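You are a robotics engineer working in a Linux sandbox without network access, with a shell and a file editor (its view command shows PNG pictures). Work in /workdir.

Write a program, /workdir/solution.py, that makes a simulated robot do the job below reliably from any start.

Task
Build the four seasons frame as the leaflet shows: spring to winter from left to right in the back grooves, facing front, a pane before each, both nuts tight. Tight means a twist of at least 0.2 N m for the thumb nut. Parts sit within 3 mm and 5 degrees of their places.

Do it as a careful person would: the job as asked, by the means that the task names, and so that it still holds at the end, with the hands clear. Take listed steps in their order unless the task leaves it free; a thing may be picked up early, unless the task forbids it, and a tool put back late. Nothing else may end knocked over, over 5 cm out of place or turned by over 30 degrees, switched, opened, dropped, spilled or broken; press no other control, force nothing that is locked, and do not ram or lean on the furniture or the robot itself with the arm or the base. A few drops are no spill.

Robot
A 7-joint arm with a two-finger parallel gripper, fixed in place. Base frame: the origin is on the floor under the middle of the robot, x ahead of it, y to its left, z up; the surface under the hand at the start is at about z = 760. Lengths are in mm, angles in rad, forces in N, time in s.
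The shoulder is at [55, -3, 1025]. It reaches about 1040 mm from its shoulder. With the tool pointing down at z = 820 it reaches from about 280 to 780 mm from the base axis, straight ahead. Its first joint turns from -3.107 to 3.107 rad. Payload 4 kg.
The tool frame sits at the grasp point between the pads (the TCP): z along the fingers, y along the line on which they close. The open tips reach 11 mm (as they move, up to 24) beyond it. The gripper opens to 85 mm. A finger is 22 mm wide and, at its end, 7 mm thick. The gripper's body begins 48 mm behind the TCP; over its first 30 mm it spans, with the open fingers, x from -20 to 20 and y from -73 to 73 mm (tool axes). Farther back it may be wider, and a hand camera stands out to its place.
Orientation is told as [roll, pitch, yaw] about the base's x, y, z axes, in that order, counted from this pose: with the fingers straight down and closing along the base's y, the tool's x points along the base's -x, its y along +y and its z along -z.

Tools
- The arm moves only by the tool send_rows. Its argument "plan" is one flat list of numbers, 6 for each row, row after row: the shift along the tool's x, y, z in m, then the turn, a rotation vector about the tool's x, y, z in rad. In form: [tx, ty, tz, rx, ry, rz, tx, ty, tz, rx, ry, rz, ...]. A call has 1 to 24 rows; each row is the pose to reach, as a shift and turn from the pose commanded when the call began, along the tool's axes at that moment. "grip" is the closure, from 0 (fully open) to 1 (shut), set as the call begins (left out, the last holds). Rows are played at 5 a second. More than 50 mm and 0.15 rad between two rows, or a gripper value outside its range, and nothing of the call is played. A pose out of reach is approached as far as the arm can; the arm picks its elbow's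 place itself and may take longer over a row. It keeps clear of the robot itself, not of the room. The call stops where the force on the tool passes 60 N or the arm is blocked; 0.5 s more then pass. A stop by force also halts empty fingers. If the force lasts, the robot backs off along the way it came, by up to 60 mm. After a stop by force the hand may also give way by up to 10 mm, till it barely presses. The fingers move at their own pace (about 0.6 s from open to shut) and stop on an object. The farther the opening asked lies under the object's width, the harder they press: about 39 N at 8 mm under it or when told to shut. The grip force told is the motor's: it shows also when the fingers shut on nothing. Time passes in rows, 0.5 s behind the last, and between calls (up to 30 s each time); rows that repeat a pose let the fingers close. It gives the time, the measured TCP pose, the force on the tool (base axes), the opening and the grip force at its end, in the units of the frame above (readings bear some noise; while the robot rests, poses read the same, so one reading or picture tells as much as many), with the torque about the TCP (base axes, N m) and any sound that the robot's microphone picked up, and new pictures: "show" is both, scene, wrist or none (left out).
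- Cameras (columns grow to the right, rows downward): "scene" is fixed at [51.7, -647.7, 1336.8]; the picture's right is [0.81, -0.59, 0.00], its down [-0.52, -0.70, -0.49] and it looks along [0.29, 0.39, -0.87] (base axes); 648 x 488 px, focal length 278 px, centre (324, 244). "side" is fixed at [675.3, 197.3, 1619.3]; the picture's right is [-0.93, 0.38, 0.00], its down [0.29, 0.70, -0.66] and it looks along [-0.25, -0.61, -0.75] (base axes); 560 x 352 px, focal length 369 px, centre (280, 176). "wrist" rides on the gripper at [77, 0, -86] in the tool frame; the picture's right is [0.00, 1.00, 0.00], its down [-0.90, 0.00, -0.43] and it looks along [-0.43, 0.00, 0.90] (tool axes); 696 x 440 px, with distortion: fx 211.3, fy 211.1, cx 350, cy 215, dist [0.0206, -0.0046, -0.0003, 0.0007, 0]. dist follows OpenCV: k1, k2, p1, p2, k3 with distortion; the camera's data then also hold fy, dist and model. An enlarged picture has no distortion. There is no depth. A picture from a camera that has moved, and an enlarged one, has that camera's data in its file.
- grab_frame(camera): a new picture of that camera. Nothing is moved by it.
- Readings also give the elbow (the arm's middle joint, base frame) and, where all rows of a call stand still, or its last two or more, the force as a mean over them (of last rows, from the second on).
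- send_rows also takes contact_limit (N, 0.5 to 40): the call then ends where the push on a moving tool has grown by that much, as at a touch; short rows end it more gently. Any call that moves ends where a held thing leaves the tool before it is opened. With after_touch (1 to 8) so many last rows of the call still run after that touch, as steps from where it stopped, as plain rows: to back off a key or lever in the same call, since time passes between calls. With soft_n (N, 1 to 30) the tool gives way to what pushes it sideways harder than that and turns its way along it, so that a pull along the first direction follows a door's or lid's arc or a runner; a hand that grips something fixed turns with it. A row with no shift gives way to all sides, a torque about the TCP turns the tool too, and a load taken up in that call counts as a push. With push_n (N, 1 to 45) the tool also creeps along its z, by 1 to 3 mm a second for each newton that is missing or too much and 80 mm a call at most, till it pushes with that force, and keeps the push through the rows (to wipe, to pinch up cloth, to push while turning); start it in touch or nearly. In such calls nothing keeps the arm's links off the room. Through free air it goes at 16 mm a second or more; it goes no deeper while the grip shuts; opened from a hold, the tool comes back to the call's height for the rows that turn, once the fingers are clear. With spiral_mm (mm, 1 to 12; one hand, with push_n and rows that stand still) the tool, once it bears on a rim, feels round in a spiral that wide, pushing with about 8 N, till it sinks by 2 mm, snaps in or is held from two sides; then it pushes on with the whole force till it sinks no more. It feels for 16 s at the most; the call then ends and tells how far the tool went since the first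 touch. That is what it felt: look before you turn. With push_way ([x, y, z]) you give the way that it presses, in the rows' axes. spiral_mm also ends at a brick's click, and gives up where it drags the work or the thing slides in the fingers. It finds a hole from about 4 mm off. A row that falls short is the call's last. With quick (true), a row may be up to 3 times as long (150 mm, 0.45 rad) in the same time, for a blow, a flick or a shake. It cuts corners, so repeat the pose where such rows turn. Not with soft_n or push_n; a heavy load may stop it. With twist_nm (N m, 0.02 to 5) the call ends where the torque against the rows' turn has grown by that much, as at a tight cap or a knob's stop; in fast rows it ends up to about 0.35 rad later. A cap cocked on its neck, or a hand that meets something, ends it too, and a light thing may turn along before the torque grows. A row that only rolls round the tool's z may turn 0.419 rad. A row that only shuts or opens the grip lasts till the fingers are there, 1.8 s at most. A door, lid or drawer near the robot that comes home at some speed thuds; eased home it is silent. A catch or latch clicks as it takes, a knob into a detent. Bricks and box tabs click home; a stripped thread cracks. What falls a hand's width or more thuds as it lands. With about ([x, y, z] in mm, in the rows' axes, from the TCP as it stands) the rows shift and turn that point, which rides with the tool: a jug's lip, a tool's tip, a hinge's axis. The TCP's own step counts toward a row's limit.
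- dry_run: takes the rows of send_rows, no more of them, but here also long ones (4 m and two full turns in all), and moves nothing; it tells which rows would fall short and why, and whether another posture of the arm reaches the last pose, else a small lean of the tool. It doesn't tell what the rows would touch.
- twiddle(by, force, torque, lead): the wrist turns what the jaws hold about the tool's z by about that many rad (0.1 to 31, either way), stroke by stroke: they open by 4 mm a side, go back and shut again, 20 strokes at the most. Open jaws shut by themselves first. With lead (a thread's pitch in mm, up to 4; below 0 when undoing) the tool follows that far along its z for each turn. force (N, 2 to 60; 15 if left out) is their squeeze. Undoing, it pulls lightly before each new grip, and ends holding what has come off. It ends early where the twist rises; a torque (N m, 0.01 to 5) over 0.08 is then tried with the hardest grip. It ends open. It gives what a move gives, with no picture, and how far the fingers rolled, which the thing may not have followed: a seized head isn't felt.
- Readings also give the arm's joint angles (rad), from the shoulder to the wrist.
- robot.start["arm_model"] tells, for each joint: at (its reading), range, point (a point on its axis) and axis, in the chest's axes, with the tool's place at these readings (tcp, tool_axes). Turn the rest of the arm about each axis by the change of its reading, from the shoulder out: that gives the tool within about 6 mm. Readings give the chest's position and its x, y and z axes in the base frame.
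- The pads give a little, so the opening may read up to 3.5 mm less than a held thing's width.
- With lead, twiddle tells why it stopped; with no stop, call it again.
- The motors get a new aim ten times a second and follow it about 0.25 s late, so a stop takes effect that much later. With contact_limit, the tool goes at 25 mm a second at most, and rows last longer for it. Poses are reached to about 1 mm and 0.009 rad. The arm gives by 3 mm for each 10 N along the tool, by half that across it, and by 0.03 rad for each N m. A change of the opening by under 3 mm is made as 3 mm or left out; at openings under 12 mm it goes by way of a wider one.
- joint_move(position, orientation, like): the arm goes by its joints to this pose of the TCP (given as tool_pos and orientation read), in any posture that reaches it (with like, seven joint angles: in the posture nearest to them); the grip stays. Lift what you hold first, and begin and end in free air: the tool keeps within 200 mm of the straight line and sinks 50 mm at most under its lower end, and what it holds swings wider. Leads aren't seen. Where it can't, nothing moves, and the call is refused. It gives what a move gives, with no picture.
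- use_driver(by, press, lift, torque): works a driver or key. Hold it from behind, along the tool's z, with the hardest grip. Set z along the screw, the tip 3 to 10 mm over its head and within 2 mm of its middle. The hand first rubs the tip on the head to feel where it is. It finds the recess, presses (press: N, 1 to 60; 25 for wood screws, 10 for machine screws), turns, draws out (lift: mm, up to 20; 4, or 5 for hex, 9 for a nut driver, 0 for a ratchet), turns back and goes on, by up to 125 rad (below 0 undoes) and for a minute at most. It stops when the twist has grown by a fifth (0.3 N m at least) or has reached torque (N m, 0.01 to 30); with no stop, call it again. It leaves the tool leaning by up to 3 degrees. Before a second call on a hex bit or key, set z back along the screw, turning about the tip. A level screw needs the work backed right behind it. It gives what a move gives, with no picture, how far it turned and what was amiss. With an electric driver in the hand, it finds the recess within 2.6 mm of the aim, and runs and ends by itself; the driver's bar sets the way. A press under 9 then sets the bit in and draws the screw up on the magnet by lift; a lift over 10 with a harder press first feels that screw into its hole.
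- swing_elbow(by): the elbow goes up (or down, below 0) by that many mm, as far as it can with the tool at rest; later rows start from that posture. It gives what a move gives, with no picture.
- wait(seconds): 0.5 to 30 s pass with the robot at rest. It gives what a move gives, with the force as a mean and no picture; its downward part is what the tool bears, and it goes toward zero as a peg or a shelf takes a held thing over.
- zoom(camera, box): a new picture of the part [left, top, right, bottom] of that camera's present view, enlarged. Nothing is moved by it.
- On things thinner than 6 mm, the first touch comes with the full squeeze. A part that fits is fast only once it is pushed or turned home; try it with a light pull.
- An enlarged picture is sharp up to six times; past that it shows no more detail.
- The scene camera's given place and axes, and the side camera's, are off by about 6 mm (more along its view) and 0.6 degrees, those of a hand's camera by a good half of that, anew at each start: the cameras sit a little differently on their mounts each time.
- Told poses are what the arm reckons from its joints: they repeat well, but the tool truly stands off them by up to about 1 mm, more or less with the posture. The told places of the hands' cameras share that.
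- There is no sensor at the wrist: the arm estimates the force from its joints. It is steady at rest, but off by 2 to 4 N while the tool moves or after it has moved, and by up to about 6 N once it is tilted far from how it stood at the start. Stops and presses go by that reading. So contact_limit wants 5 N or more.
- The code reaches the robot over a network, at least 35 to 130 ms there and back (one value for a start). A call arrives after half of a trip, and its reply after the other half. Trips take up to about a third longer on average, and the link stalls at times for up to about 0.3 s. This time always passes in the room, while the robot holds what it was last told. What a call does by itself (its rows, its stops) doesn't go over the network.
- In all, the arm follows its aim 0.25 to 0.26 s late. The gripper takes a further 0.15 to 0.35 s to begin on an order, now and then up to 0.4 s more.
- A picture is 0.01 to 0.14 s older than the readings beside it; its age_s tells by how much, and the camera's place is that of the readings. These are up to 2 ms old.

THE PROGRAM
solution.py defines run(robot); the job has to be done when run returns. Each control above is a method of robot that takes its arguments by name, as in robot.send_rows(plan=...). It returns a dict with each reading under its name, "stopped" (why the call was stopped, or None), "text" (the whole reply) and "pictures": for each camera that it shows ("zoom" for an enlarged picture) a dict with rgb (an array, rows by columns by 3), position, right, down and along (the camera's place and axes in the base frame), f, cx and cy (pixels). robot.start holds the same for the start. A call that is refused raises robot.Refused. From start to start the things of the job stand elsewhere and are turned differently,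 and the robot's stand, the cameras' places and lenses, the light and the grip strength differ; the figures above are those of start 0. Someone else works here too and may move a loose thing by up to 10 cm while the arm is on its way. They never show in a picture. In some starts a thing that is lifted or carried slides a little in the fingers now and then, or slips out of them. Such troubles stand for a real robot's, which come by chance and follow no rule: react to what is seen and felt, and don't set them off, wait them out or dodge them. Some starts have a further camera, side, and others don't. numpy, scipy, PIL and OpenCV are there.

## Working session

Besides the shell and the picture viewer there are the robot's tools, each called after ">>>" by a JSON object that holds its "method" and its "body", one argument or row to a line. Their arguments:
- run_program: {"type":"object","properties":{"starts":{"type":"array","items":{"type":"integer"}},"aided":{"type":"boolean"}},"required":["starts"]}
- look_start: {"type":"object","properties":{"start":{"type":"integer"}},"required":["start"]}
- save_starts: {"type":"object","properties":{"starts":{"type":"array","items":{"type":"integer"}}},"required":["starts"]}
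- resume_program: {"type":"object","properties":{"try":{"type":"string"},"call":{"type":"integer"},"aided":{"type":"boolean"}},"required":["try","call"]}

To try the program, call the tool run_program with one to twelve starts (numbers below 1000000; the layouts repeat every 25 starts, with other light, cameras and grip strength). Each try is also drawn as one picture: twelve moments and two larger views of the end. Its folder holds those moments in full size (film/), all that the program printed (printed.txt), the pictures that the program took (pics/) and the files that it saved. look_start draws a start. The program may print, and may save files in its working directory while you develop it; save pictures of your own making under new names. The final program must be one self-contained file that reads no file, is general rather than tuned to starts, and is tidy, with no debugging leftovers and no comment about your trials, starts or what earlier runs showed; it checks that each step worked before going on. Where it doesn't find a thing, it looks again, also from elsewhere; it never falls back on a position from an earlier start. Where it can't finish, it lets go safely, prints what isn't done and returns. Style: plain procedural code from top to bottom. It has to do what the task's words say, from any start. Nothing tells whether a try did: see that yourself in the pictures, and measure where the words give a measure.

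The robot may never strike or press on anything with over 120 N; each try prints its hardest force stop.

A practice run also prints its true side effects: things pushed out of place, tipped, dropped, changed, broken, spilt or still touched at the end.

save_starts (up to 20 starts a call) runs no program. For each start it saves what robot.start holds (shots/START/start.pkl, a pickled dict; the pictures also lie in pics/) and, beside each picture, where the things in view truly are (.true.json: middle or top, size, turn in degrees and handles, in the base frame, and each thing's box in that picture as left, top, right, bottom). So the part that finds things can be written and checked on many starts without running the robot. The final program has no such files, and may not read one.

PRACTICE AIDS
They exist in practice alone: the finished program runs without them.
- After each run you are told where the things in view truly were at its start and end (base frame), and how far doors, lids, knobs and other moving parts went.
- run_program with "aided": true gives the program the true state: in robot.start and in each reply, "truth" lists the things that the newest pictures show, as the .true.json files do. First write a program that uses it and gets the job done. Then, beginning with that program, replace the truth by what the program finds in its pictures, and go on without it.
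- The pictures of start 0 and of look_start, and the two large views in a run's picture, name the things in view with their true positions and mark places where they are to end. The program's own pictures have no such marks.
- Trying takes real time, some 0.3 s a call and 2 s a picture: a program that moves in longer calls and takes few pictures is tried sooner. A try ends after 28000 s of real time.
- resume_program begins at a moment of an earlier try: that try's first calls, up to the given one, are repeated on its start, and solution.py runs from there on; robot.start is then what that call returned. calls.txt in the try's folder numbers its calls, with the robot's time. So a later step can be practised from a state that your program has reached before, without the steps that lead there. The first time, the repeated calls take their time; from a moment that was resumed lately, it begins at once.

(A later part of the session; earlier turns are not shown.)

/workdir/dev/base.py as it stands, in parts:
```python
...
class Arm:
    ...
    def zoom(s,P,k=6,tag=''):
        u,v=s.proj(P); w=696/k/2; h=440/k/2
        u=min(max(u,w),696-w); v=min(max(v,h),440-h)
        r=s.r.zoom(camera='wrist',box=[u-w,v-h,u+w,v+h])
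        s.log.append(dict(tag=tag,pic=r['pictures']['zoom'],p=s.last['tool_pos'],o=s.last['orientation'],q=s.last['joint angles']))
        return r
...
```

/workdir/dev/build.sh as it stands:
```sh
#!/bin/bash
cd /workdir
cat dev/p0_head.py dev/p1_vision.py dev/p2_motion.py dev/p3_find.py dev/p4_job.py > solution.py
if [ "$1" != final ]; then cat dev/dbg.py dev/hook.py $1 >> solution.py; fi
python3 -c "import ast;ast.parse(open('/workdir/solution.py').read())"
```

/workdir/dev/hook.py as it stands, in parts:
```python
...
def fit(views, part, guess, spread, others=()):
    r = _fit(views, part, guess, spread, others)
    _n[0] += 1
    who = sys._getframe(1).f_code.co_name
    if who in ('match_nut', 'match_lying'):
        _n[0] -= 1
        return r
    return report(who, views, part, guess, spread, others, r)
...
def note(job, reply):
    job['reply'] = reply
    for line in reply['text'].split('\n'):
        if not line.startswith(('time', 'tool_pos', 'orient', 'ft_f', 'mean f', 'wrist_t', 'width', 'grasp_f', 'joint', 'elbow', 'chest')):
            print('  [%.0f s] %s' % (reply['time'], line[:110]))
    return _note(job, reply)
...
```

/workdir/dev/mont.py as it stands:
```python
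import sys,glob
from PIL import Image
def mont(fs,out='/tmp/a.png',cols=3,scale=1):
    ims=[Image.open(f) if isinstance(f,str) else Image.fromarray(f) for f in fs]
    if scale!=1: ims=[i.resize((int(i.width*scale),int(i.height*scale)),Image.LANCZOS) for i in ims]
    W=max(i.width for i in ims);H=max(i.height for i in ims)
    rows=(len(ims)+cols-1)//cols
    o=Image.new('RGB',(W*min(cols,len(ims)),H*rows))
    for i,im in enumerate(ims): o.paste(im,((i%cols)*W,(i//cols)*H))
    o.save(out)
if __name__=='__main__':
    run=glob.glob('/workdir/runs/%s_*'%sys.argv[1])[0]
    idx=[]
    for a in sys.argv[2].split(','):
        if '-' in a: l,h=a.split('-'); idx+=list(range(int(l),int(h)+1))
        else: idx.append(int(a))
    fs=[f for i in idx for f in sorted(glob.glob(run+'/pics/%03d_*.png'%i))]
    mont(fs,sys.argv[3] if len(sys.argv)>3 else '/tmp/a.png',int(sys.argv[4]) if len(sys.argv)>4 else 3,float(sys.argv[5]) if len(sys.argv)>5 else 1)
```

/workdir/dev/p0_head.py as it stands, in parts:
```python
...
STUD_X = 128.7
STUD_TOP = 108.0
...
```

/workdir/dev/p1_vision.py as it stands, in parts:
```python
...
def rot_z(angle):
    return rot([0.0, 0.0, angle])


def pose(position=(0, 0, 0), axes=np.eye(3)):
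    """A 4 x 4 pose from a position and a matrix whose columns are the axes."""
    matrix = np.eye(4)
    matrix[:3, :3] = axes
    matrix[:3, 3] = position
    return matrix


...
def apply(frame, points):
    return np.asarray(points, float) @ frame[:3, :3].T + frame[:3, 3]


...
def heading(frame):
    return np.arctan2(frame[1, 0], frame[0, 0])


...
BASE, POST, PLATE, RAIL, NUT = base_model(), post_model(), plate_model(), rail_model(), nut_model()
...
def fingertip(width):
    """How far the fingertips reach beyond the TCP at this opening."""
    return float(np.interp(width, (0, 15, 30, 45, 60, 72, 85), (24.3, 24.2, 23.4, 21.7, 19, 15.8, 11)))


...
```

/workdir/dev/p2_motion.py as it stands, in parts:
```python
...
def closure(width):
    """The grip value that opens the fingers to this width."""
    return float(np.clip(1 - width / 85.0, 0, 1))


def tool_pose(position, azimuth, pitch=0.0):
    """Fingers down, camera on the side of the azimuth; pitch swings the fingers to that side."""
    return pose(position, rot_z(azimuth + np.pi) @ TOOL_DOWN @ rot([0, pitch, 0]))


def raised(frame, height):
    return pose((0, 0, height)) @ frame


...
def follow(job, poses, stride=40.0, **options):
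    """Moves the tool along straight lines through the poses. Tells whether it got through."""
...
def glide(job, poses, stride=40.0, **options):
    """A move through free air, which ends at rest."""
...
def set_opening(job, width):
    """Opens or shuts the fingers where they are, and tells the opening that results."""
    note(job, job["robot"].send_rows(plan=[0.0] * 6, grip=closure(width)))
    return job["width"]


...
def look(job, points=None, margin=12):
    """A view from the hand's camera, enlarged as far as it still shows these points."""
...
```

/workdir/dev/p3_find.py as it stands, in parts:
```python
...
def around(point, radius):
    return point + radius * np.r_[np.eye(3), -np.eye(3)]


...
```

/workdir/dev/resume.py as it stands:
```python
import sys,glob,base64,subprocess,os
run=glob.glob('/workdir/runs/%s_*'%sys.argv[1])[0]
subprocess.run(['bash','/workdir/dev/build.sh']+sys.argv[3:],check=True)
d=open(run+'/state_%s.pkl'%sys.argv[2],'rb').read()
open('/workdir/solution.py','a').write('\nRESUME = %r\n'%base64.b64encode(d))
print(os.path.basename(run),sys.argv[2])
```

```bash
cd /workdir; grep -v "^time\|^tool_pos\|^orient\|^ft_f\|^mean\|^grasp\|^elbow\|^chest\|^width\|^fingers\|^strokes" runs/013_start2/printed.txt | cut -c1-190
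```

```text
  # spots [([199.0, -427.0], 1.12), ([233.0, -406.0], 0.61), ([448.0, -346.0], 0.42), ([98.0, -548.0], 0.19), ([389.0, -376.0], 0.15)]
  fit075 match_nut 0.1s True q=0.60 n=49 [ 200.2 -428.8  784.6] yaw 0.0 lean 0.1 d [ 1.3 -1.9 11.6  0.   0.1  0. ]
  fit076 match_nut 0.1s True q=0.59 n=97 [ 199.4 -428.4  780.8] yaw 0.0 lean 0.1 d [-0.7  0.4  2.7  0.1  0.   0. ]
  gripped t=450 [   0.1   -0.1   13.4 -179.7    0.2    0.2] F [-1.6  -0.64  1.69] w 24.4
  fit077 experiment q=0.62 n=79 [ 0.6  0.3 12.9] yaw -0.1 lean 179.7 d [ 0.5 -0.3  0.5  0.   0.3 -0. ]
  fit078 experiment q=0.55 n=56 [ 469.5 -292.5  779.6] yaw -135.0 lean 0.1 d [ 0.4 -0.7 -0.1 -0.  -0.1  0. ]
  aligned t=455 [-0.4 -0.  16.1 -0.1  0.2 -0.1] F [-0.3 -0.7 -1.2] w 24.4
  [457 s] stopped in row 7: the force on the tool changed by as much as was asked; the commanded pose now lies on the ro
  touched t=458 [ 0.2  0.4  9.6 -0.1  0.2 -0.1] F [-2.  -0.7  3.7] w 24.4
[([235.0, -406.0, 774.0], -18.0, 0), ([378.0, -384.0, 890.0], 152.0, 0), ([469.0, -293.0, 824.0], -135.0, 0)]
  [490 s] fingers rolled: 6.004
  [490 s] strokes: 4
wrist_torque: [0.28, -0.33, 0.03]
joint angles: [-0.599, 0.604, 0.452, 1.527, -0.274, 1.086, -0.96]
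  twiddled t=490 [ 1.5  0.6  8.5 -0.5 -0.  16.5] F [-1.38 -1.88  0.1 ] w 37.2
[([235.0, -406.0, 774.0], -18.0, 0), ([378.0, -384.0, 889.0], 169.0, 0), ([469.0, -293.0, 824.0], -135.0, 0)]
  [553 s] fingers rolled: 15.01
  [553 s] strokes: 6
wrist_torque: [-0.02, -0.17, -0.14]
joint angles: [-0.278, 0.796, 1.107, 1.552, -0.737, 1.272, -3.023]
  twiddled t=553 [   0.4   -0.4    5.    -0.5   -0.4 -123.9] F [-0.43 -0.6  -0.98] w 37.2
[([235.0, -406.0, 774.0], -18.0, 0), ([378.0, -384.0, 887.0], 29.0, 0), ([469.0, -293.0, 824.0], -135.0, 0)]
  [625 s] fingers rolled: 15.533
  [625 s] strokes: 6
wrist_torque: [0.05, -0.38, -0.01]
joint angles: [-0.283, 0.782, 1.08, 1.567, -0.731, 1.239, -2.866]
  twiddled t=625 [   0.     0.2    1.7   -0.2    0.6 -114.7] F [-1.22 -1.36 -0.65] w 36.1
[([235.0, -406.0, 774.0], -18.0, 0), ([379.0, -385.0, 885.0], -142.0, 0), ([470.0, -293.0, 824.0], -135.0, 0)]
  [649 s] fingers rolled: 1.239
  [649 s] strokes: 3
  [649 s] stopped: the twist at the wrist rose to the torque asked for
wrist_torque: [0.06, -0.22, -0.01]
joint angles: [-0.485, 0.642, 0.661, 1.559, -0.443, 1.093, -1.401]
stopped: the twist at the wrist rose to the torque asked for
  twiddled t=649 [  0.6   0.4   1.5   0.3   1.  -17.3] F [-0.73 -1.18 -0.03] w 36.1
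[([235.0, -406.0, 774.0], -18.0, 0), ([379.0, -385.0, 884.0], 135.0, 0), ([470.0, -294.0, 824.0], -135.0, 0)]
== checkpoint call 336 t 650.0 bbbbbbbbbbbb
  # spots [([233.0, -406.0], 0.6), ([450.0, -344.0], 0.28), ([99.0, -548.0], 0.19), ([389.0, -377.0], 0.15)]
  fit079 match_nut 0.1s True q=0.64 n=48 [ 235.7 -405.9  783.8] yaw 0.0 lean 0.1 d [ 2.8  0.  10.8  0.1 -0.   0. ]
  fit080 match_nut 0.2s True q=0.62 n=97 [ 235.4 -405.6  780.7] yaw 0.0 lean 0.1 d [-0.3  0.3  3.4  0.1  0.   0. ]
  gripped t=664 [   0.3    0.2   12.9 -179.9   -0.1   -0.2] F [-0.31 -1.47  0.86] w 24.9
  fit081 experiment q=0.61 n=79 [ 0.4  0.4 12.3] yaw 0.1 lean 179.9 d [ 0.1 -0.2  0.6 -0.2  0.  -0. ]
  fit082 experiment q=0.52 n=34 [ 469.5 -293.   779.5] yaw -135.0 lean 0.1 d [ 0.7 -0.4 -0.2 -0.1 -0.   0. ]
  aligned t=670 [-0.1  0.4 16.6  0.  -0.2  0. ] F [ 0.2 -0.6  0.1] w 24.9
  [672 s] stopped in row 7: the force on the tool changed by as much as was asked; the commanded pose now lies on the ro
  [674 s] stopped in row 5: the force on the tool changed by as much as was asked; the commanded pose now lies on the ro
  touched t=675 [ 0.3 -0.4  9.5 -0.1 -0.   0.1] F [-2.3 -1.2  3.7] w 24.9
[([561.0, -202.0, 890.0], -96.0, 0), ([379.0, -385.0, 884.0], 135.0, 0), ([470.0, -293.0, 824.0], -135.0, 0)]
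  [706 s] fingers rolled: 6.004
  [706 s] strokes: 3
wrist_torque: [0.17, -0.21, -0.04]
joint angles: [-0.098, 0.696, 0.517, 1.381, -0.354, 1.161, -1.415]
  twiddled t=706 [ 0.5  0.   8.  -0.2  0.2 16.1] F [-0.57 -1.03  0.39] w 37.2
[([561.0, -202.0, 889.0], -81.0, 0), ([379.0, -385.0, 884.0], 135.0, 0), ([470.0, -294.0, 824.0], -135.0, 0)]
  [768 s] fingers rolled: 14.312
  [768 s] strokes: 6
wrist_torque: [0.21, -0.29, -0.14]
joint angles: [0.094, 0.794, 0.92, 1.403, -0.651, 1.258, -2.939]
  twiddled t=768 [ -0.2  -0.7   5.8  -0.4   0.7 -83.9] F [-0.85 -1.12 -0.2 ] w 36.1
[([561.0, -203.0, 887.0], 178.0, 0), ([379.0, -385.0, 884.0], 135.0, 0), ([470.0, -294.0, 824.0], -135.0, 0)]
  [840 s] fingers rolled: 15.708
  [840 s] strokes: 6
wrist_torque: [0.0, -0.55, -0.11]
joint angles: [0.106, 0.796, 0.925, 1.417, -0.651, 1.236, -2.944]
  twiddled t=840 [ -0.2  -0.2   2.8   0.5   0.8 -84.2] F [-0.86 -0.13 -1.17] w 37.2
[([561.0, -203.0, 885.0], -3.0, 0), ([379.0, -385.0, 884.0], 135.0, 0), ([470.0, -294.0, 824.0], -135.0, 0)]
  [865 s] fingers rolled: 1.658
  [865 s] strokes: 3
  [865 s] stopped: the twist at the wrist rose to the torque asked for
wrist_torque: [0.26, -0.06, 0.03]
joint angles: [-0.19, 0.674, 0.347, 1.396, -0.241, 1.107, -0.888]
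stopped: the twist at the wrist rose to the torque asked for
  twiddled t=865 [ 1.3  0.9  2.6  0.5  0.  51.1] F [ 0.94 -2.32 -0.74] w 36.7
[([561.0, -203.0, 884.0], -107.0, 0), ([379.0, -385.0, 884.0], 136.0, 0), ([470.0, -294.0, 824.0], -135.0, 0)]
== checkpoint call 365 t 866.2 bbbbbbbbbbbb
```

```bash
cd /workdir && python3 - <<'E'
import sys,glob; sys.path.insert(0,'dev')
from mont import mont
f=sorted(glob.glob('runs/013_start2/fit*_0.jpg'))
z=sorted(glob.glob('runs/013_start2/pics/*zoom.png'))
mont(f[2:4]+f[6:8]+[z[6],z[-1]],'/tmp/a.png',3,1)
E
```

```text
(no output)
```

View /tmp/a.png

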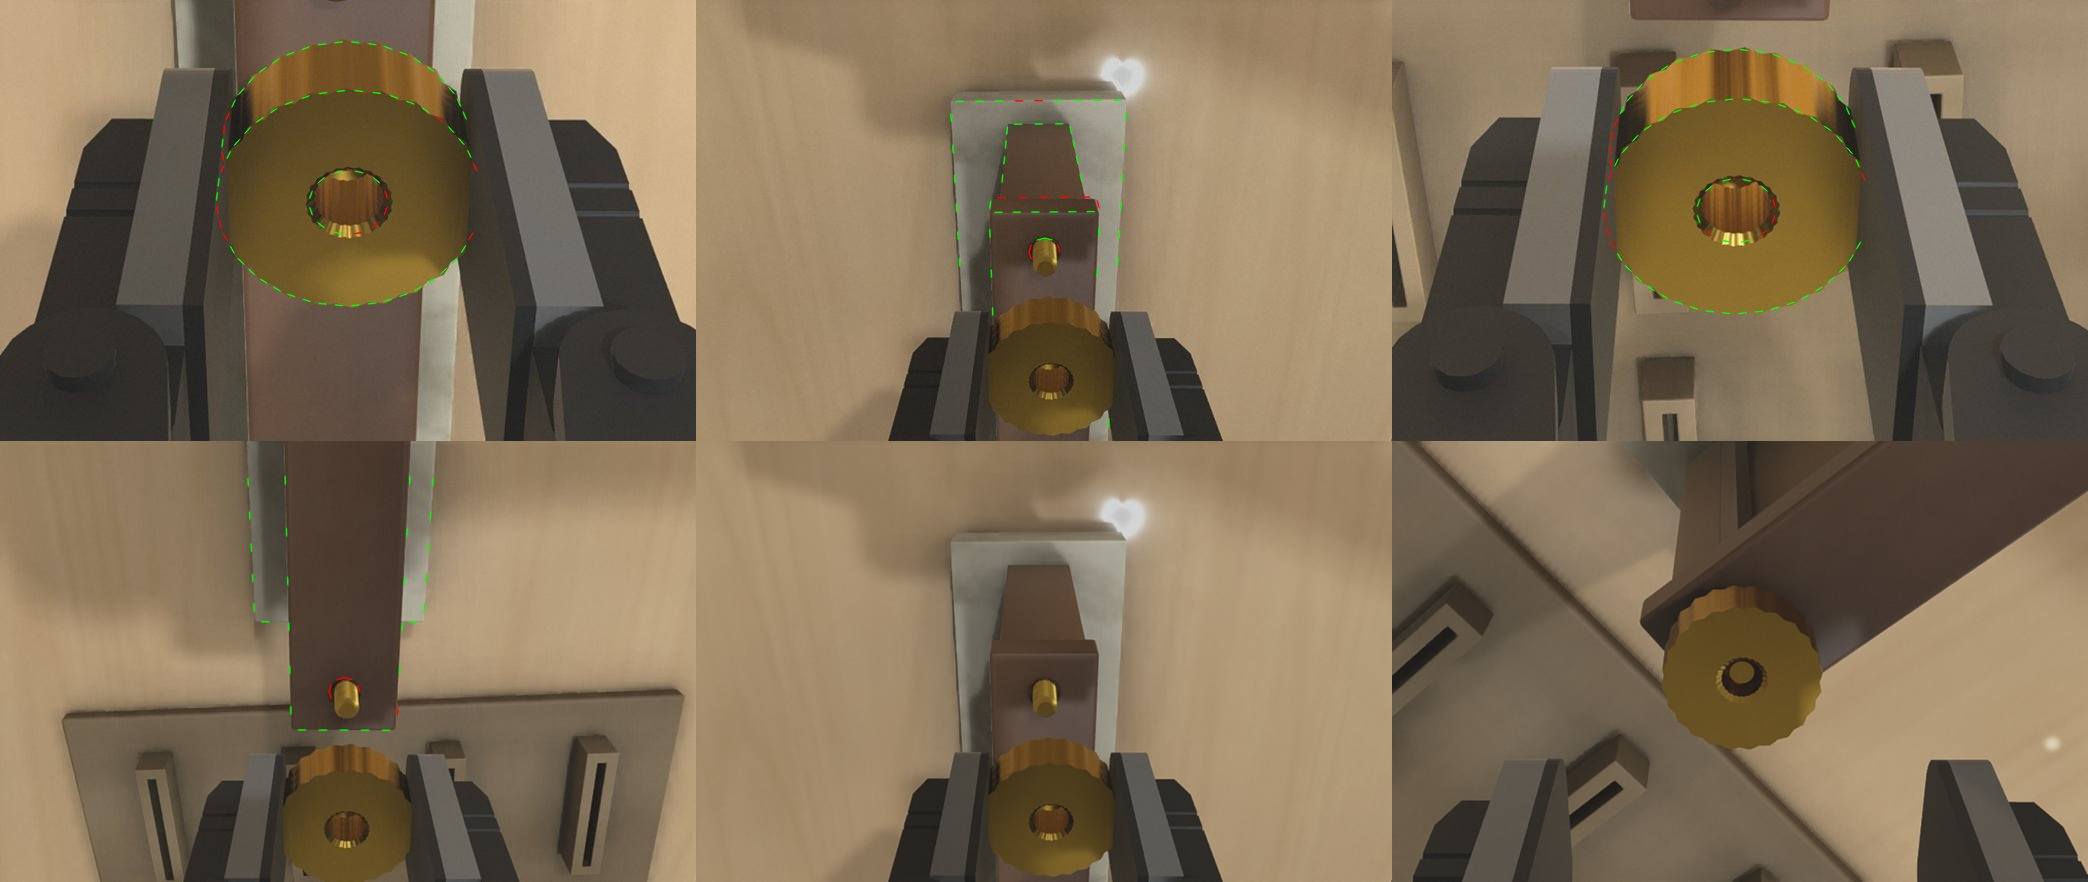

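```bash
cd /workdir && head -2 runs/013_start2/calls.txt; tail -3 runs/013_start2/calls.txt; cat > dev/x3.py <<'E'
def experiment(job):
    robot = job['robot']
    stud = job['base'] @ pose((-STUD_X, 0, STUD_TOP))
    view = look(job, around(stud[:3, 3], 30))
    nut = fit([view], NUT, raised(stud, 3), (1.5, 1.5, .2, .002, .002, 0))['frame']
    grasp = tool_pose(apply(nut, (0, 0, fingertip(25) - 8.5)), heading(job['tool']))
    glide(job, [raised(grasp, 20), grasp], 10, grip=closure(38))
    set_opening(job, 0)
    start = job['aim']
    def state(tag):
        r = note(job, robot.send_rows(plan=[0.] * 12, show='wrist'))
        t = min((t for t in r['truth'] if t['name'] == 'thumb nut'), key=lambda t: np.linalg.norm(np.array(t['centre']) - stud[:3, 3]))
        b = [t['yaw'] for t in r['truth'] if t['name'] == 'frame base']
        print(tag, 'tool yaw %.1f' % np.degrees(heading(job['tool'])), 'torque', r['wrist_torque'], 'F', r['ft_force'], 'nut', t['yaw'], t['centre'], b)
    state(0)
    for k in range(1, 25):
        follow(job, [start @ pose(axes=rot_z(0.035 * k))])
        state(k)
E
python3 dev/resume.py 013 365 dev/x3.py
```

```text
1 6.9 s joint_move
2 8.3 s send_rows
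363 865.1 s grab_frame
364 866.2 s send_rows
365 866.3 s zoom
013_start2 365
```

```bash
cd /workdir && ls dev runs && wc -l dev/*.py
```

```text
dev:
base.py
build.sh
dbg.py
e1.py
e2.py
e3.py
e4.py
hook.py
mont.py
off.py
p0_head.py
p1_vision.py
p2_motion.py
p3_find.py
p4_job.py
resume.py
vis0.py
x1.py
x2.py
x3.py

runs:
003_start2
004_start3
005_start2
006_start2
007_start2
008_start2
009_start2
010_start2
011_start2
012_start0
012_start12
012_start13
012_start19
012_start31
012_start6
013_start2
   45 dev/base.py
   23 dev/dbg.py
   21 dev/e1.py
   33 dev/e2.py
   38 dev/e3.py
   18 dev/e4.py
   71 dev/hook.py
   18 dev/mont.py
   19 dev/off.py
   46 dev/p0_head.py
  332 dev/p1_vision.py
  133 dev/p2_motion.py
  223 dev/p3_find.py
  281 dev/p4_job.py
    6 dev/resume.py
   18 dev/vis0.py
    6 dev/x1.py
   37 dev/x2.py
   18 dev/x3.py
 1386 total
```

```bash
cd /workdir && cat dev/p0_head.py dev/p1_vision.py
```

```text
"""Builds the four seasons frame: posts, pictures, panes, top rail and thumb nuts.

Lengths are in mm and angles in rad. Poses are 4 x 4 matrices in the robot's base frame.
"""
import cv2
import numpy as np
from numpy.linalg import inv
from scipy.ndimage import gaussian_filter1d, grey_dilation
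from scipy.optimize import least_squares, linear_sum_assignment
from scipy.spatial.transform import Rotation

# The kit's measures. Heights on the frame count from the top face of its base.
TABLE_Z = 760.0
BASE_HEIGHT = 20.0
BASE_HALF_WIDTH = 33.9
PITCH = 63.4
MORTISES = (-PITCH, 0.0, PITCH)
BAYS = (-1.5 * PITCH, -0.5 * PITCH, 0.5 * PITCH, 1.5 * PITCH)
GROOVE_Y = 4.8
POST_TOP = 88.0
POST_LENGTH = 102.0
TENON = 14.0
STUD_X = 128.7
STUD_TOP = 108.0
PLATE_WIDTH, PLATE_HEIGHT = 56.0, 86.0
PLATE_GRIP = 14.0
RAIL_LENGTH, RAIL_WIDTH, RAIL_HEIGHT = 280.0, 28.0, 10.0
NUT_RADIUS, NUT_HEIGHT, WHEEL_HEIGHT = 12.75, 13.0, 9.0
THREAD_PITCH = 1.0
BOARD_HEIGHT = 8.0
CARRY_HEIGHT = 148.0
# The colour of each picture's tree, as a share of its white border's.
SEASONS = {"spring": (0.86, 0.56, 0.70), "summer": (0.40, 0.58, 0.34),
           "autumn": (0.75, 0.42, 0.22), "winter": (0.47, 0.51, 0.63)}

# The robot.
TOOL_DOWN = np.diag([-1.0, 1.0, -1.0])
WRIST_TO_TCP = 310.0
EASY_REACH = 716.0
ROLL_LIMIT = 2.95


class Setback(Exception):
    """A step did not work out as planned."""


# ---------------------------------------------------------------- geometry

def rot(vector):
    return Rotation.from_rotvec(vector).as_matrix()


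def rot_z(angle):
    return rot([0.0, 0.0, angle])


def pose(position=(0, 0, 0), axes=np.eye(3)):
    """A 4 x 4 pose from a position and a matrix whose columns are the axes."""
    matrix = np.eye(4)
    matrix[:3, :3] = axes
    matrix[:3, 3] = position
    return matrix


def shifted(frame, step):
    """The frame after a shift and a turn (six numbers) along its own axes."""
    return frame @ pose(step[:3], rot(step[3:]))


def apply(frame, points):
    return np.asarray(points, float) @ frame[:3, :3].T + frame[:3, 3]


def difference(start, end):
    """The shift and turn, along the axes of start, that lead to end."""
    step = inv(start) @ end
    return np.r_[step[:3, 3], Rotation.from_matrix(step[:3, :3]).as_rotvec()]


def heading(frame):
    return np.arctan2(frame[1, 0], frame[0, 0])


def lean(frame):
    return np.arccos(np.clip(frame[2, 2], -1, 1))


def upright(frame):
    return pose(frame[:3, 3], rot_z(heading(frame)))


# ---------------------------------------------------------------- part models
# A model holds the edges that show in pictures and the boxes that hide things.

def outline(corners):
    return [(corners[i - 1], corners[i]) for i in range(len(corners))]


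def rectangle(x0, x1, y0, y1, z):
    return outline([(x0, y0, z), (x1, y0, z), (x1, y1, z), (x0, y1, z)])


def circle(x, y, z, radius, sides=16):
    angles = np.arange(sides) * 2 * np.pi / sides
    return outline([(x + radius * np.cos(a), y + radius * np.sin(a), z) for a in angles])


def uprights(xs, ys, z0, z1):
    return [((x, y, z0), (x, y, z1)) for x in xs for y in ys]


def box_edges(x0, x1, y0, y1, z0, z1):
    return (rectangle(x0, x1, y0, y1, z0) + rectangle(x0, x1, y0, y1, z1)
            + uprights((x0, x1), (y0, y1), z0, z1))


def model(edges, boxes):
    return {"edges": np.array(edges, float).reshape(-1, 2, 3),
            "boxes": [(np.eye(4), np.array(b, float).reshape(3, 2)) for b in boxes]}


def placed_boxes(part, frame):
    return [(frame @ own, np.array(limits)) for own, limits in part["boxes"]]


def combined(*placed):
    """One model from several (model, pose) pairs."""
    return {"edges": np.concatenate([apply(f, m["edges"]) for m, f in placed]),
            "boxes": [b for m, f in placed for b in placed_boxes(m, f)]}


def ribs(core, tip, z0, z1):
    """Edges and boxes of the three ribs that form the two grooves on a post's side."""
    edges = uprights([tip], (-12, 12), z0, z1) + uprights([tip], (-6.9, -2.7, 2.7, 6.9), z0, z1 - 4)
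    boxes = []
    for y0, y1, top0, top1 in ((-12, -6.9, -12, -8.4), (-2.7, 2.7, -1.2, 1.2), (6.9, 12, 8.4, 12)):
        edges += [((tip, y0, z0), (tip, y1, z0)), ((tip, top0, z1), (tip, top1, z1))]
        boxes.append((min(core, tip), max(core, tip), y0, y1, z0, z1 - 1))
    return edges, boxes


def post_model():
    """Origin: the middle of the tenon's end; z up the post."""
    edges = rectangle(-3, 3, -8, 8, 0) + uprights((-3, 3), (-8, 8), 0, TENON)
    boxes = [(-3, 3, -8, 8, 0, TENON), (-3, 3, -12, 12, TENON, POST_LENGTH)]
    for side in (-1, 1):
        more_edges, more_boxes = ribs(3 * side, 7 * side, TENON, POST_LENGTH)
        edges += more_edges + [((-7, 12 * side, z), (7, 12 * side, z)) for z in (TENON, POST_LENGTH)]
        boxes += more_boxes
    return model(edges, boxes)


def base_model():
    """Origin: the middle of the top face; x to the right and y to the back."""
    edges = rectangle(-144.9, 144.9, -BASE_HALF_WIDTH, BASE_HALF_WIDTH, 0)
    boxes = [(-145, 145, -BASE_HALF_WIDTH, BASE_HALF_WIDTH, -20, 0)]
    for x in MORTISES:
        edges += rectangle(x - 3.4, x + 3.4, -8.4, 8.4, 0)
    for side in (-1, 1):
        tip, core, back = (side * (2 * PITCH + d) for d in (-7, -3, 9))
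        more_edges, more_boxes = ribs(core, tip, 0, POST_TOP)
        edges += more_edges + uprights([back], (-12, 12), 0, POST_TOP)
        for z in (0, POST_TOP):
            edges += [((tip, y, z), (back, y, z)) for y in (-12, 12)] + [((back, -12, z), (back, 12, z))]
        stud = side * STUD_X
        boxes += more_boxes + [(min(core, back), max(core, back), -12, 12, 0, POST_TOP),
                               (stud - 3.5, stud + 3.5, -3.5, 3.5, POST_TOP, STUD_TOP)]
    return model(edges, boxes)


def plate_model():
    """A picture or a pane. Origin: the middle of its lower edge; a picture faces along -y."""
    size = (-PLATE_WIDTH / 2, PLATE_WIDTH / 2, -1.5, 1.5, 0, PLATE_HEIGHT)
    return model(box_edges(*size), [size])


def rail_model():
    """Origin: the middle of its underside."""
    size = (-RAIL_LENGTH / 2, RAIL_LENGTH / 2, -RAIL_WIDTH / 2, RAIL_WIDTH / 2, 0, RAIL_HEIGHT)
    holes = [e for x in (-STUD_X, STUD_X) for e in circle(x, 0, RAIL_HEIGHT, 4.0, 12)]
    return model(box_edges(*size) + holes, [size])


def nut_model():
    """Origin: the middle of its top face."""
    edges = circle(0, 0, 0, 3.9, 12) + [e for z in (0, -WHEEL_HEIGHT) for e in circle(0, 0, z, NUT_RADIUS + 0.1, 24)]
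    strip = model([], [(-0.96 * NUT_RADIUS, 0.96 * NUT_RADIUS, -3.3, 3.3, -WHEEL_HEIGHT, 0)])
    return combined((model(edges, []), np.eye(4)), *[(strip, pose(axes=rot_z(k * np.pi / 6))) for k in range(6)])


def post_board_model():
    """Origin: the middle of its top face."""
    sockets = [(-63, -47, y - 13, y + 13, 0, 16) for y in (-30, 38, 106)]
    return model(rectangle(-100, 100, -150, 150, 0), sockets)


def plate_board_model():
    """Origin: the middle of its top face."""
    holders = [(x - 33.7, x + 33.7, y - 7, y + 7, 0, 16) for x in (-48, 48) for y in (-100, -34, 32, 98)]
    return model(rectangle(-100, 100, -140, 140, 0) + [e for h in holders for e in rectangle(*h[:4], 16)],
                 holders)


BASE, POST, PLATE, RAIL, NUT = base_model(), post_model(), plate_model(), rail_model(), nut_model()
BOARDS = {"post board": post_board_model(), "plate board": plate_board_model()}


def kit_parts():
    """The parts that come on the two boards, each with its place on its board."""
    def part(name, shape, board, place):
        return {"name": name, "model": shape, "board": board, "place": place, "state": "stored"}

    parts = [part("post", POST, "post board", pose((-55, y, 2))) for y in (106, 38, -30)]
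    for name, x in (("picture", 48), ("pane", -48)):
        parts += [part(name, PLATE, "plate board", pose((x, y, 0))) for y in (-100, -34, 32, 98)]
    return parts + [part("rail", RAIL, "post board", pose((55, 0, 8), rot_z(np.pi / 2)))]


def hand_boxes(tool, width):
    """Boxes that hold the fingers and the gripper's body at this opening."""
    half = width / 2
    tip = fingertip(width) + 1.5
    boxes = [(-40, 40, -75, 75, -120, -52)]
    for inner, outer, depth, z0, z1 in ((0.3, 9, 12.5, tip - 41, tip), (3, 17, 12.5, tip - 41, tip - 8),
                                        (3, 30, 16, -60, tip - 30), (3, 65, 21, -60, tip - 44)):
        boxes += [(-depth, depth, half + inner, half + outer, z0, z1),
                  (-depth, depth, -half - outer, -half - inner, z0, z1)]
    return placed_boxes(model([], boxes), tool)


def fingertip(width):
    """How far the fingertips reach beyond the TCP at this opening."""
    return float(np.interp(width, (0, 15, 30, 45, 60, 72, 85), (24.3, 24.2, 23.4, 21.7, 19, 15.8, 11)))


# ---------------------------------------------------------------- fitting models to pictures

def make_view(picture, frame, boxes=()):
    """A picture ready for measuring; frame is its camera's pose (right, down, along)."""
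    level = np.log(picture["rgb"].astype(np.float32) + 12)
    features = np.dstack([level.mean(2), 2 * (level[..., 0] - level[..., 1]),
                          2 * (level[..., 1] - level[..., 2])])
    return {"rgb": picture["rgb"], "features": features, "frame": frame, "f": picture["f"],
            "centre": np.array([picture["cx"], picture["cy"]]) - 0.5, "boxes": list(boxes)}


def project(view, points):
    local = apply(inv(view["frame"]), points)
    return view["f"] * local[..., :2] / np.maximum(local[..., 2:], 1.0) + view["centre"]


def in_sight(view, points, boxes, margin=3):
    """Which points lie inside the picture with no box between them and the camera."""
    pixels = project(view, points)
    size = np.array(view["rgb"].shape[1::-1])
    seen = np.all((pixels > margin) & (pixels < size - 1 - margin), axis=-1)
    seen &= apply(inv(view["frame"]), points)[..., 2] > 20
    for frame, limits in list(boxes) + view["boxes"]:
        back = inv(frame)
        eye = apply(back, view["frame"][:3, 3])
        ray = apply(back, points) - eye + 1e-9
        near, far = (limits[:, 0] + 0.15 - eye) / ray, (limits[:, 1] - 0.15 - eye) / ray
        enter, leave = np.minimum(near, far).max(-1), np.maximum(near, far).min(-1)
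        seen &= ~((enter < leave) & (enter < 1) & (leave > 0))
    return seen


def sample(image, pixels):
    """The image's values at an array of pixel positions."""
    flat = pixels.reshape(-1, 2).astype(np.float32)
    padded = np.resize(flat, (-(-len(flat) // 1024), 1024, 2))
    values = cv2.remap(image, padded[..., 0], padded[..., 1], cv2.INTER_LINEAR,
                       borderMode=cv2.BORDER_REPLICATE)
    return values.reshape(-1, *image.shape[2:])[:len(flat)].reshape(*pixels.shape[:-1], *image.shape[2:])


def edge_pieces(view, part, frame, others, reach):
    """Cuts the visible edges into pieces and reads the picture's contrast across each."""
    edges = part["edges"]
    ends = project(view, apply(frame, edges))
    counts = np.clip(np.ceil(np.linalg.norm(ends[:, 1] - ends[:, 0], axis=1) / 22), 1, 24).astype(int)
    owner = np.repeat(np.arange(len(edges)), counts)
    middle = np.concatenate([(np.arange(n) + 0.5) / n for n in counts])
    shares = middle[:, None] + np.linspace(-0.4, 0.4, 7) / counts[owner, None]
    points = edges[owner, :1] + shares[..., None] * (edges[owner, 1:] - edges[owner, :1])
    world = apply(frame, points)
    pixels = project(view, world)
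    along = pixels[:, -1] - pixels[:, 0]
    length = np.linalg.norm(along, axis=1)
    keep = in_sight(view, world[:, ::3], placed_boxes(part, frame) + list(others)).all(1) & (length > 2)
    if not keep.any():
        return None
    points, pixels, along, length = points[keep, 3], pixels[keep], along[keep], length[keep]
    normal = np.c_[-along[:, 1], along[:, 0]] / length[:, None]
    offsets = np.arange(-reach, reach + 1)
    strips = sample(view["features"], pixels[:, :, None] + offsets[:, None] * normal[:, None, None])
    slope = gaussian_filter1d(strips.mean(1), 1.0, axis=1, order=1)
    moves = [project(view, apply(shifted(frame, step), points)) for step in np.eye(6) * 1e-3]
    jacobian = np.stack([((m - pixels[:, 3]) * normal).sum(1) * 1e3 for m in moves], axis=1)
    scale = view["f"] / apply(inv(view["frame"]) @ frame, points)[:, 2]
    return {"points": points, "pixels": pixels[:, 3], "normal": normal, "jacobian": jacobian,
            "contrast": np.linalg.norm(slope, axis=2), "scale": scale, "edge": owner[keep],
            "weight": np.clip(length / 12, 0.3, 1.0)}


def gather_pieces(views, part, frame, others, reach):
    found = [(i, edge_pieces(view, part, frame, others, reach)) for i, view in enumerate(views)]
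    found = [dict(p, view=np.full(len(p["edge"]), i)) for i, p in found if p is not None]
    if not found:
        return None
    pieces = {key: np.concatenate([p[key] for p in found]) for key in found[0]}
    contrast = pieces["contrast"]
    left, right = np.roll(contrast, 1, axis=1), np.roll(contrast, -1, axis=1)
    peak = (contrast >= left) & (contrast > right)
    peak[:, [0, -1]] = False
    excess = np.maximum(contrast - 1.5 * np.median(contrast, axis=1, keepdims=True), 0)
    pieces["strength"] = peak * excess / (excess + 0.03) * pieces["weight"][:, None]
    pieces["offset"] = (np.arange(-reach, reach + 1)
                        + peak * 0.5 * (right - left) / np.maximum(2 * contrast - left - right, 1e-6))
    return pieces


def settle(pieces, step, prior, spread, widths):
    """Pulls a pose step onto the nearest edges, within ever narrower bands (pixels)."""
    rows = np.arange(len(pieces["edge"]))
    jacobian = pieces["jacobian"]
    noise = np.maximum(0.5, 0.15 * pieces["scale"])
    for width in widths:
        band = np.maximum(width, 1.6 * noise)
        miss = pieces["offset"] - (jacobian @ step)[:, None]
        support = pieces["strength"] * np.exp(-0.5 * (miss / band[:, None]) ** 2)
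        best = support.argmax(1)
        support, offset = support[rows, best], pieces["offset"][rows, best]
        weight = support / band ** 2
        information = jacobian.T @ (weight[:, None] * jacobian) + np.diag(spread ** -2.0)
        step = np.linalg.solve(information, jacobian.T @ (weight * offset) + prior / spread ** 2)
    return step, support, offset, information


def fit(views, part, guess, spread, others=()):
    """The part's pose that matches the pictures best.

    spread tells how far the guess may be off along and about the part's axes.
    The result's quality is the share of the visible edges that the pictures show.
    """
    spread = np.maximum(np.array(spread, float), 1e-5)
    nothing = {"frame": guess, "quality": 0.0, "count": 0}
    pieces = gather_pieces(views, part, guess, others, 4)
    if pieces is None:
        return nothing
    travel = np.linalg.norm(pieces["jacobian"] * spread, axis=1)
    reach = int(np.clip(3 * np.percentile(travel, 90) + 6, 8, 150))
    pieces = gather_pieces(views, part, guess, others, reach)
    blur = max(1.0, np.median(travel) / 7)
    landscape = grey_dilation(pieces["strength"], structure=np.zeros((1, 2 * int(blur) + 1)))
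    landscape = gaussian_filter1d(landscape, blur, axis=1)
    trials = np.random.default_rng(0).normal(size=(6000, 6)) * 1.2
    trials[0] = 0
    columns = np.clip(np.rint((trials * spread) @ pieces["jacobian"].T).astype(int) + reach, 0, 2 * reach)
    scores = landscape[np.arange(len(landscape)), columns].sum(1)
    best_score, best_step = -np.inf, None
    for index in np.r_[0, np.argsort(-scores)[:24]]:
        step, support, _, _ = settle(pieces, trials[index] * spread, np.zeros(6), spread,
                                     blur * np.array([2, 1.5, 1, 0.7, 0.4, 0, 0]))
        score = support.sum() - 0.01 * len(support) * np.sum((step / spread) ** 2) / 2
        if score > best_score:
            best_score, best_step = score, step
    frame = shifted(guess, best_step)
    for _ in range(2):
        pieces = gather_pieces(views, part, frame, others, 10)
        if pieces is None:
            return nothing
        step, support, offset, information = settle(pieces, np.zeros(6), difference(frame, guess),
                                                    spread, (2, 1.5, 1, 0))
        frame = shifted(frame, step)
    return {"frame": frame, "quality": support.sum() / pieces["weight"].sum(), "count": len(support),
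            "doubt": np.sqrt(np.diag(inv(information))), "support": support, "pieces": pieces,
            "matches": pieces["pixels"] + offset[:, None] * pieces["normal"]}
```

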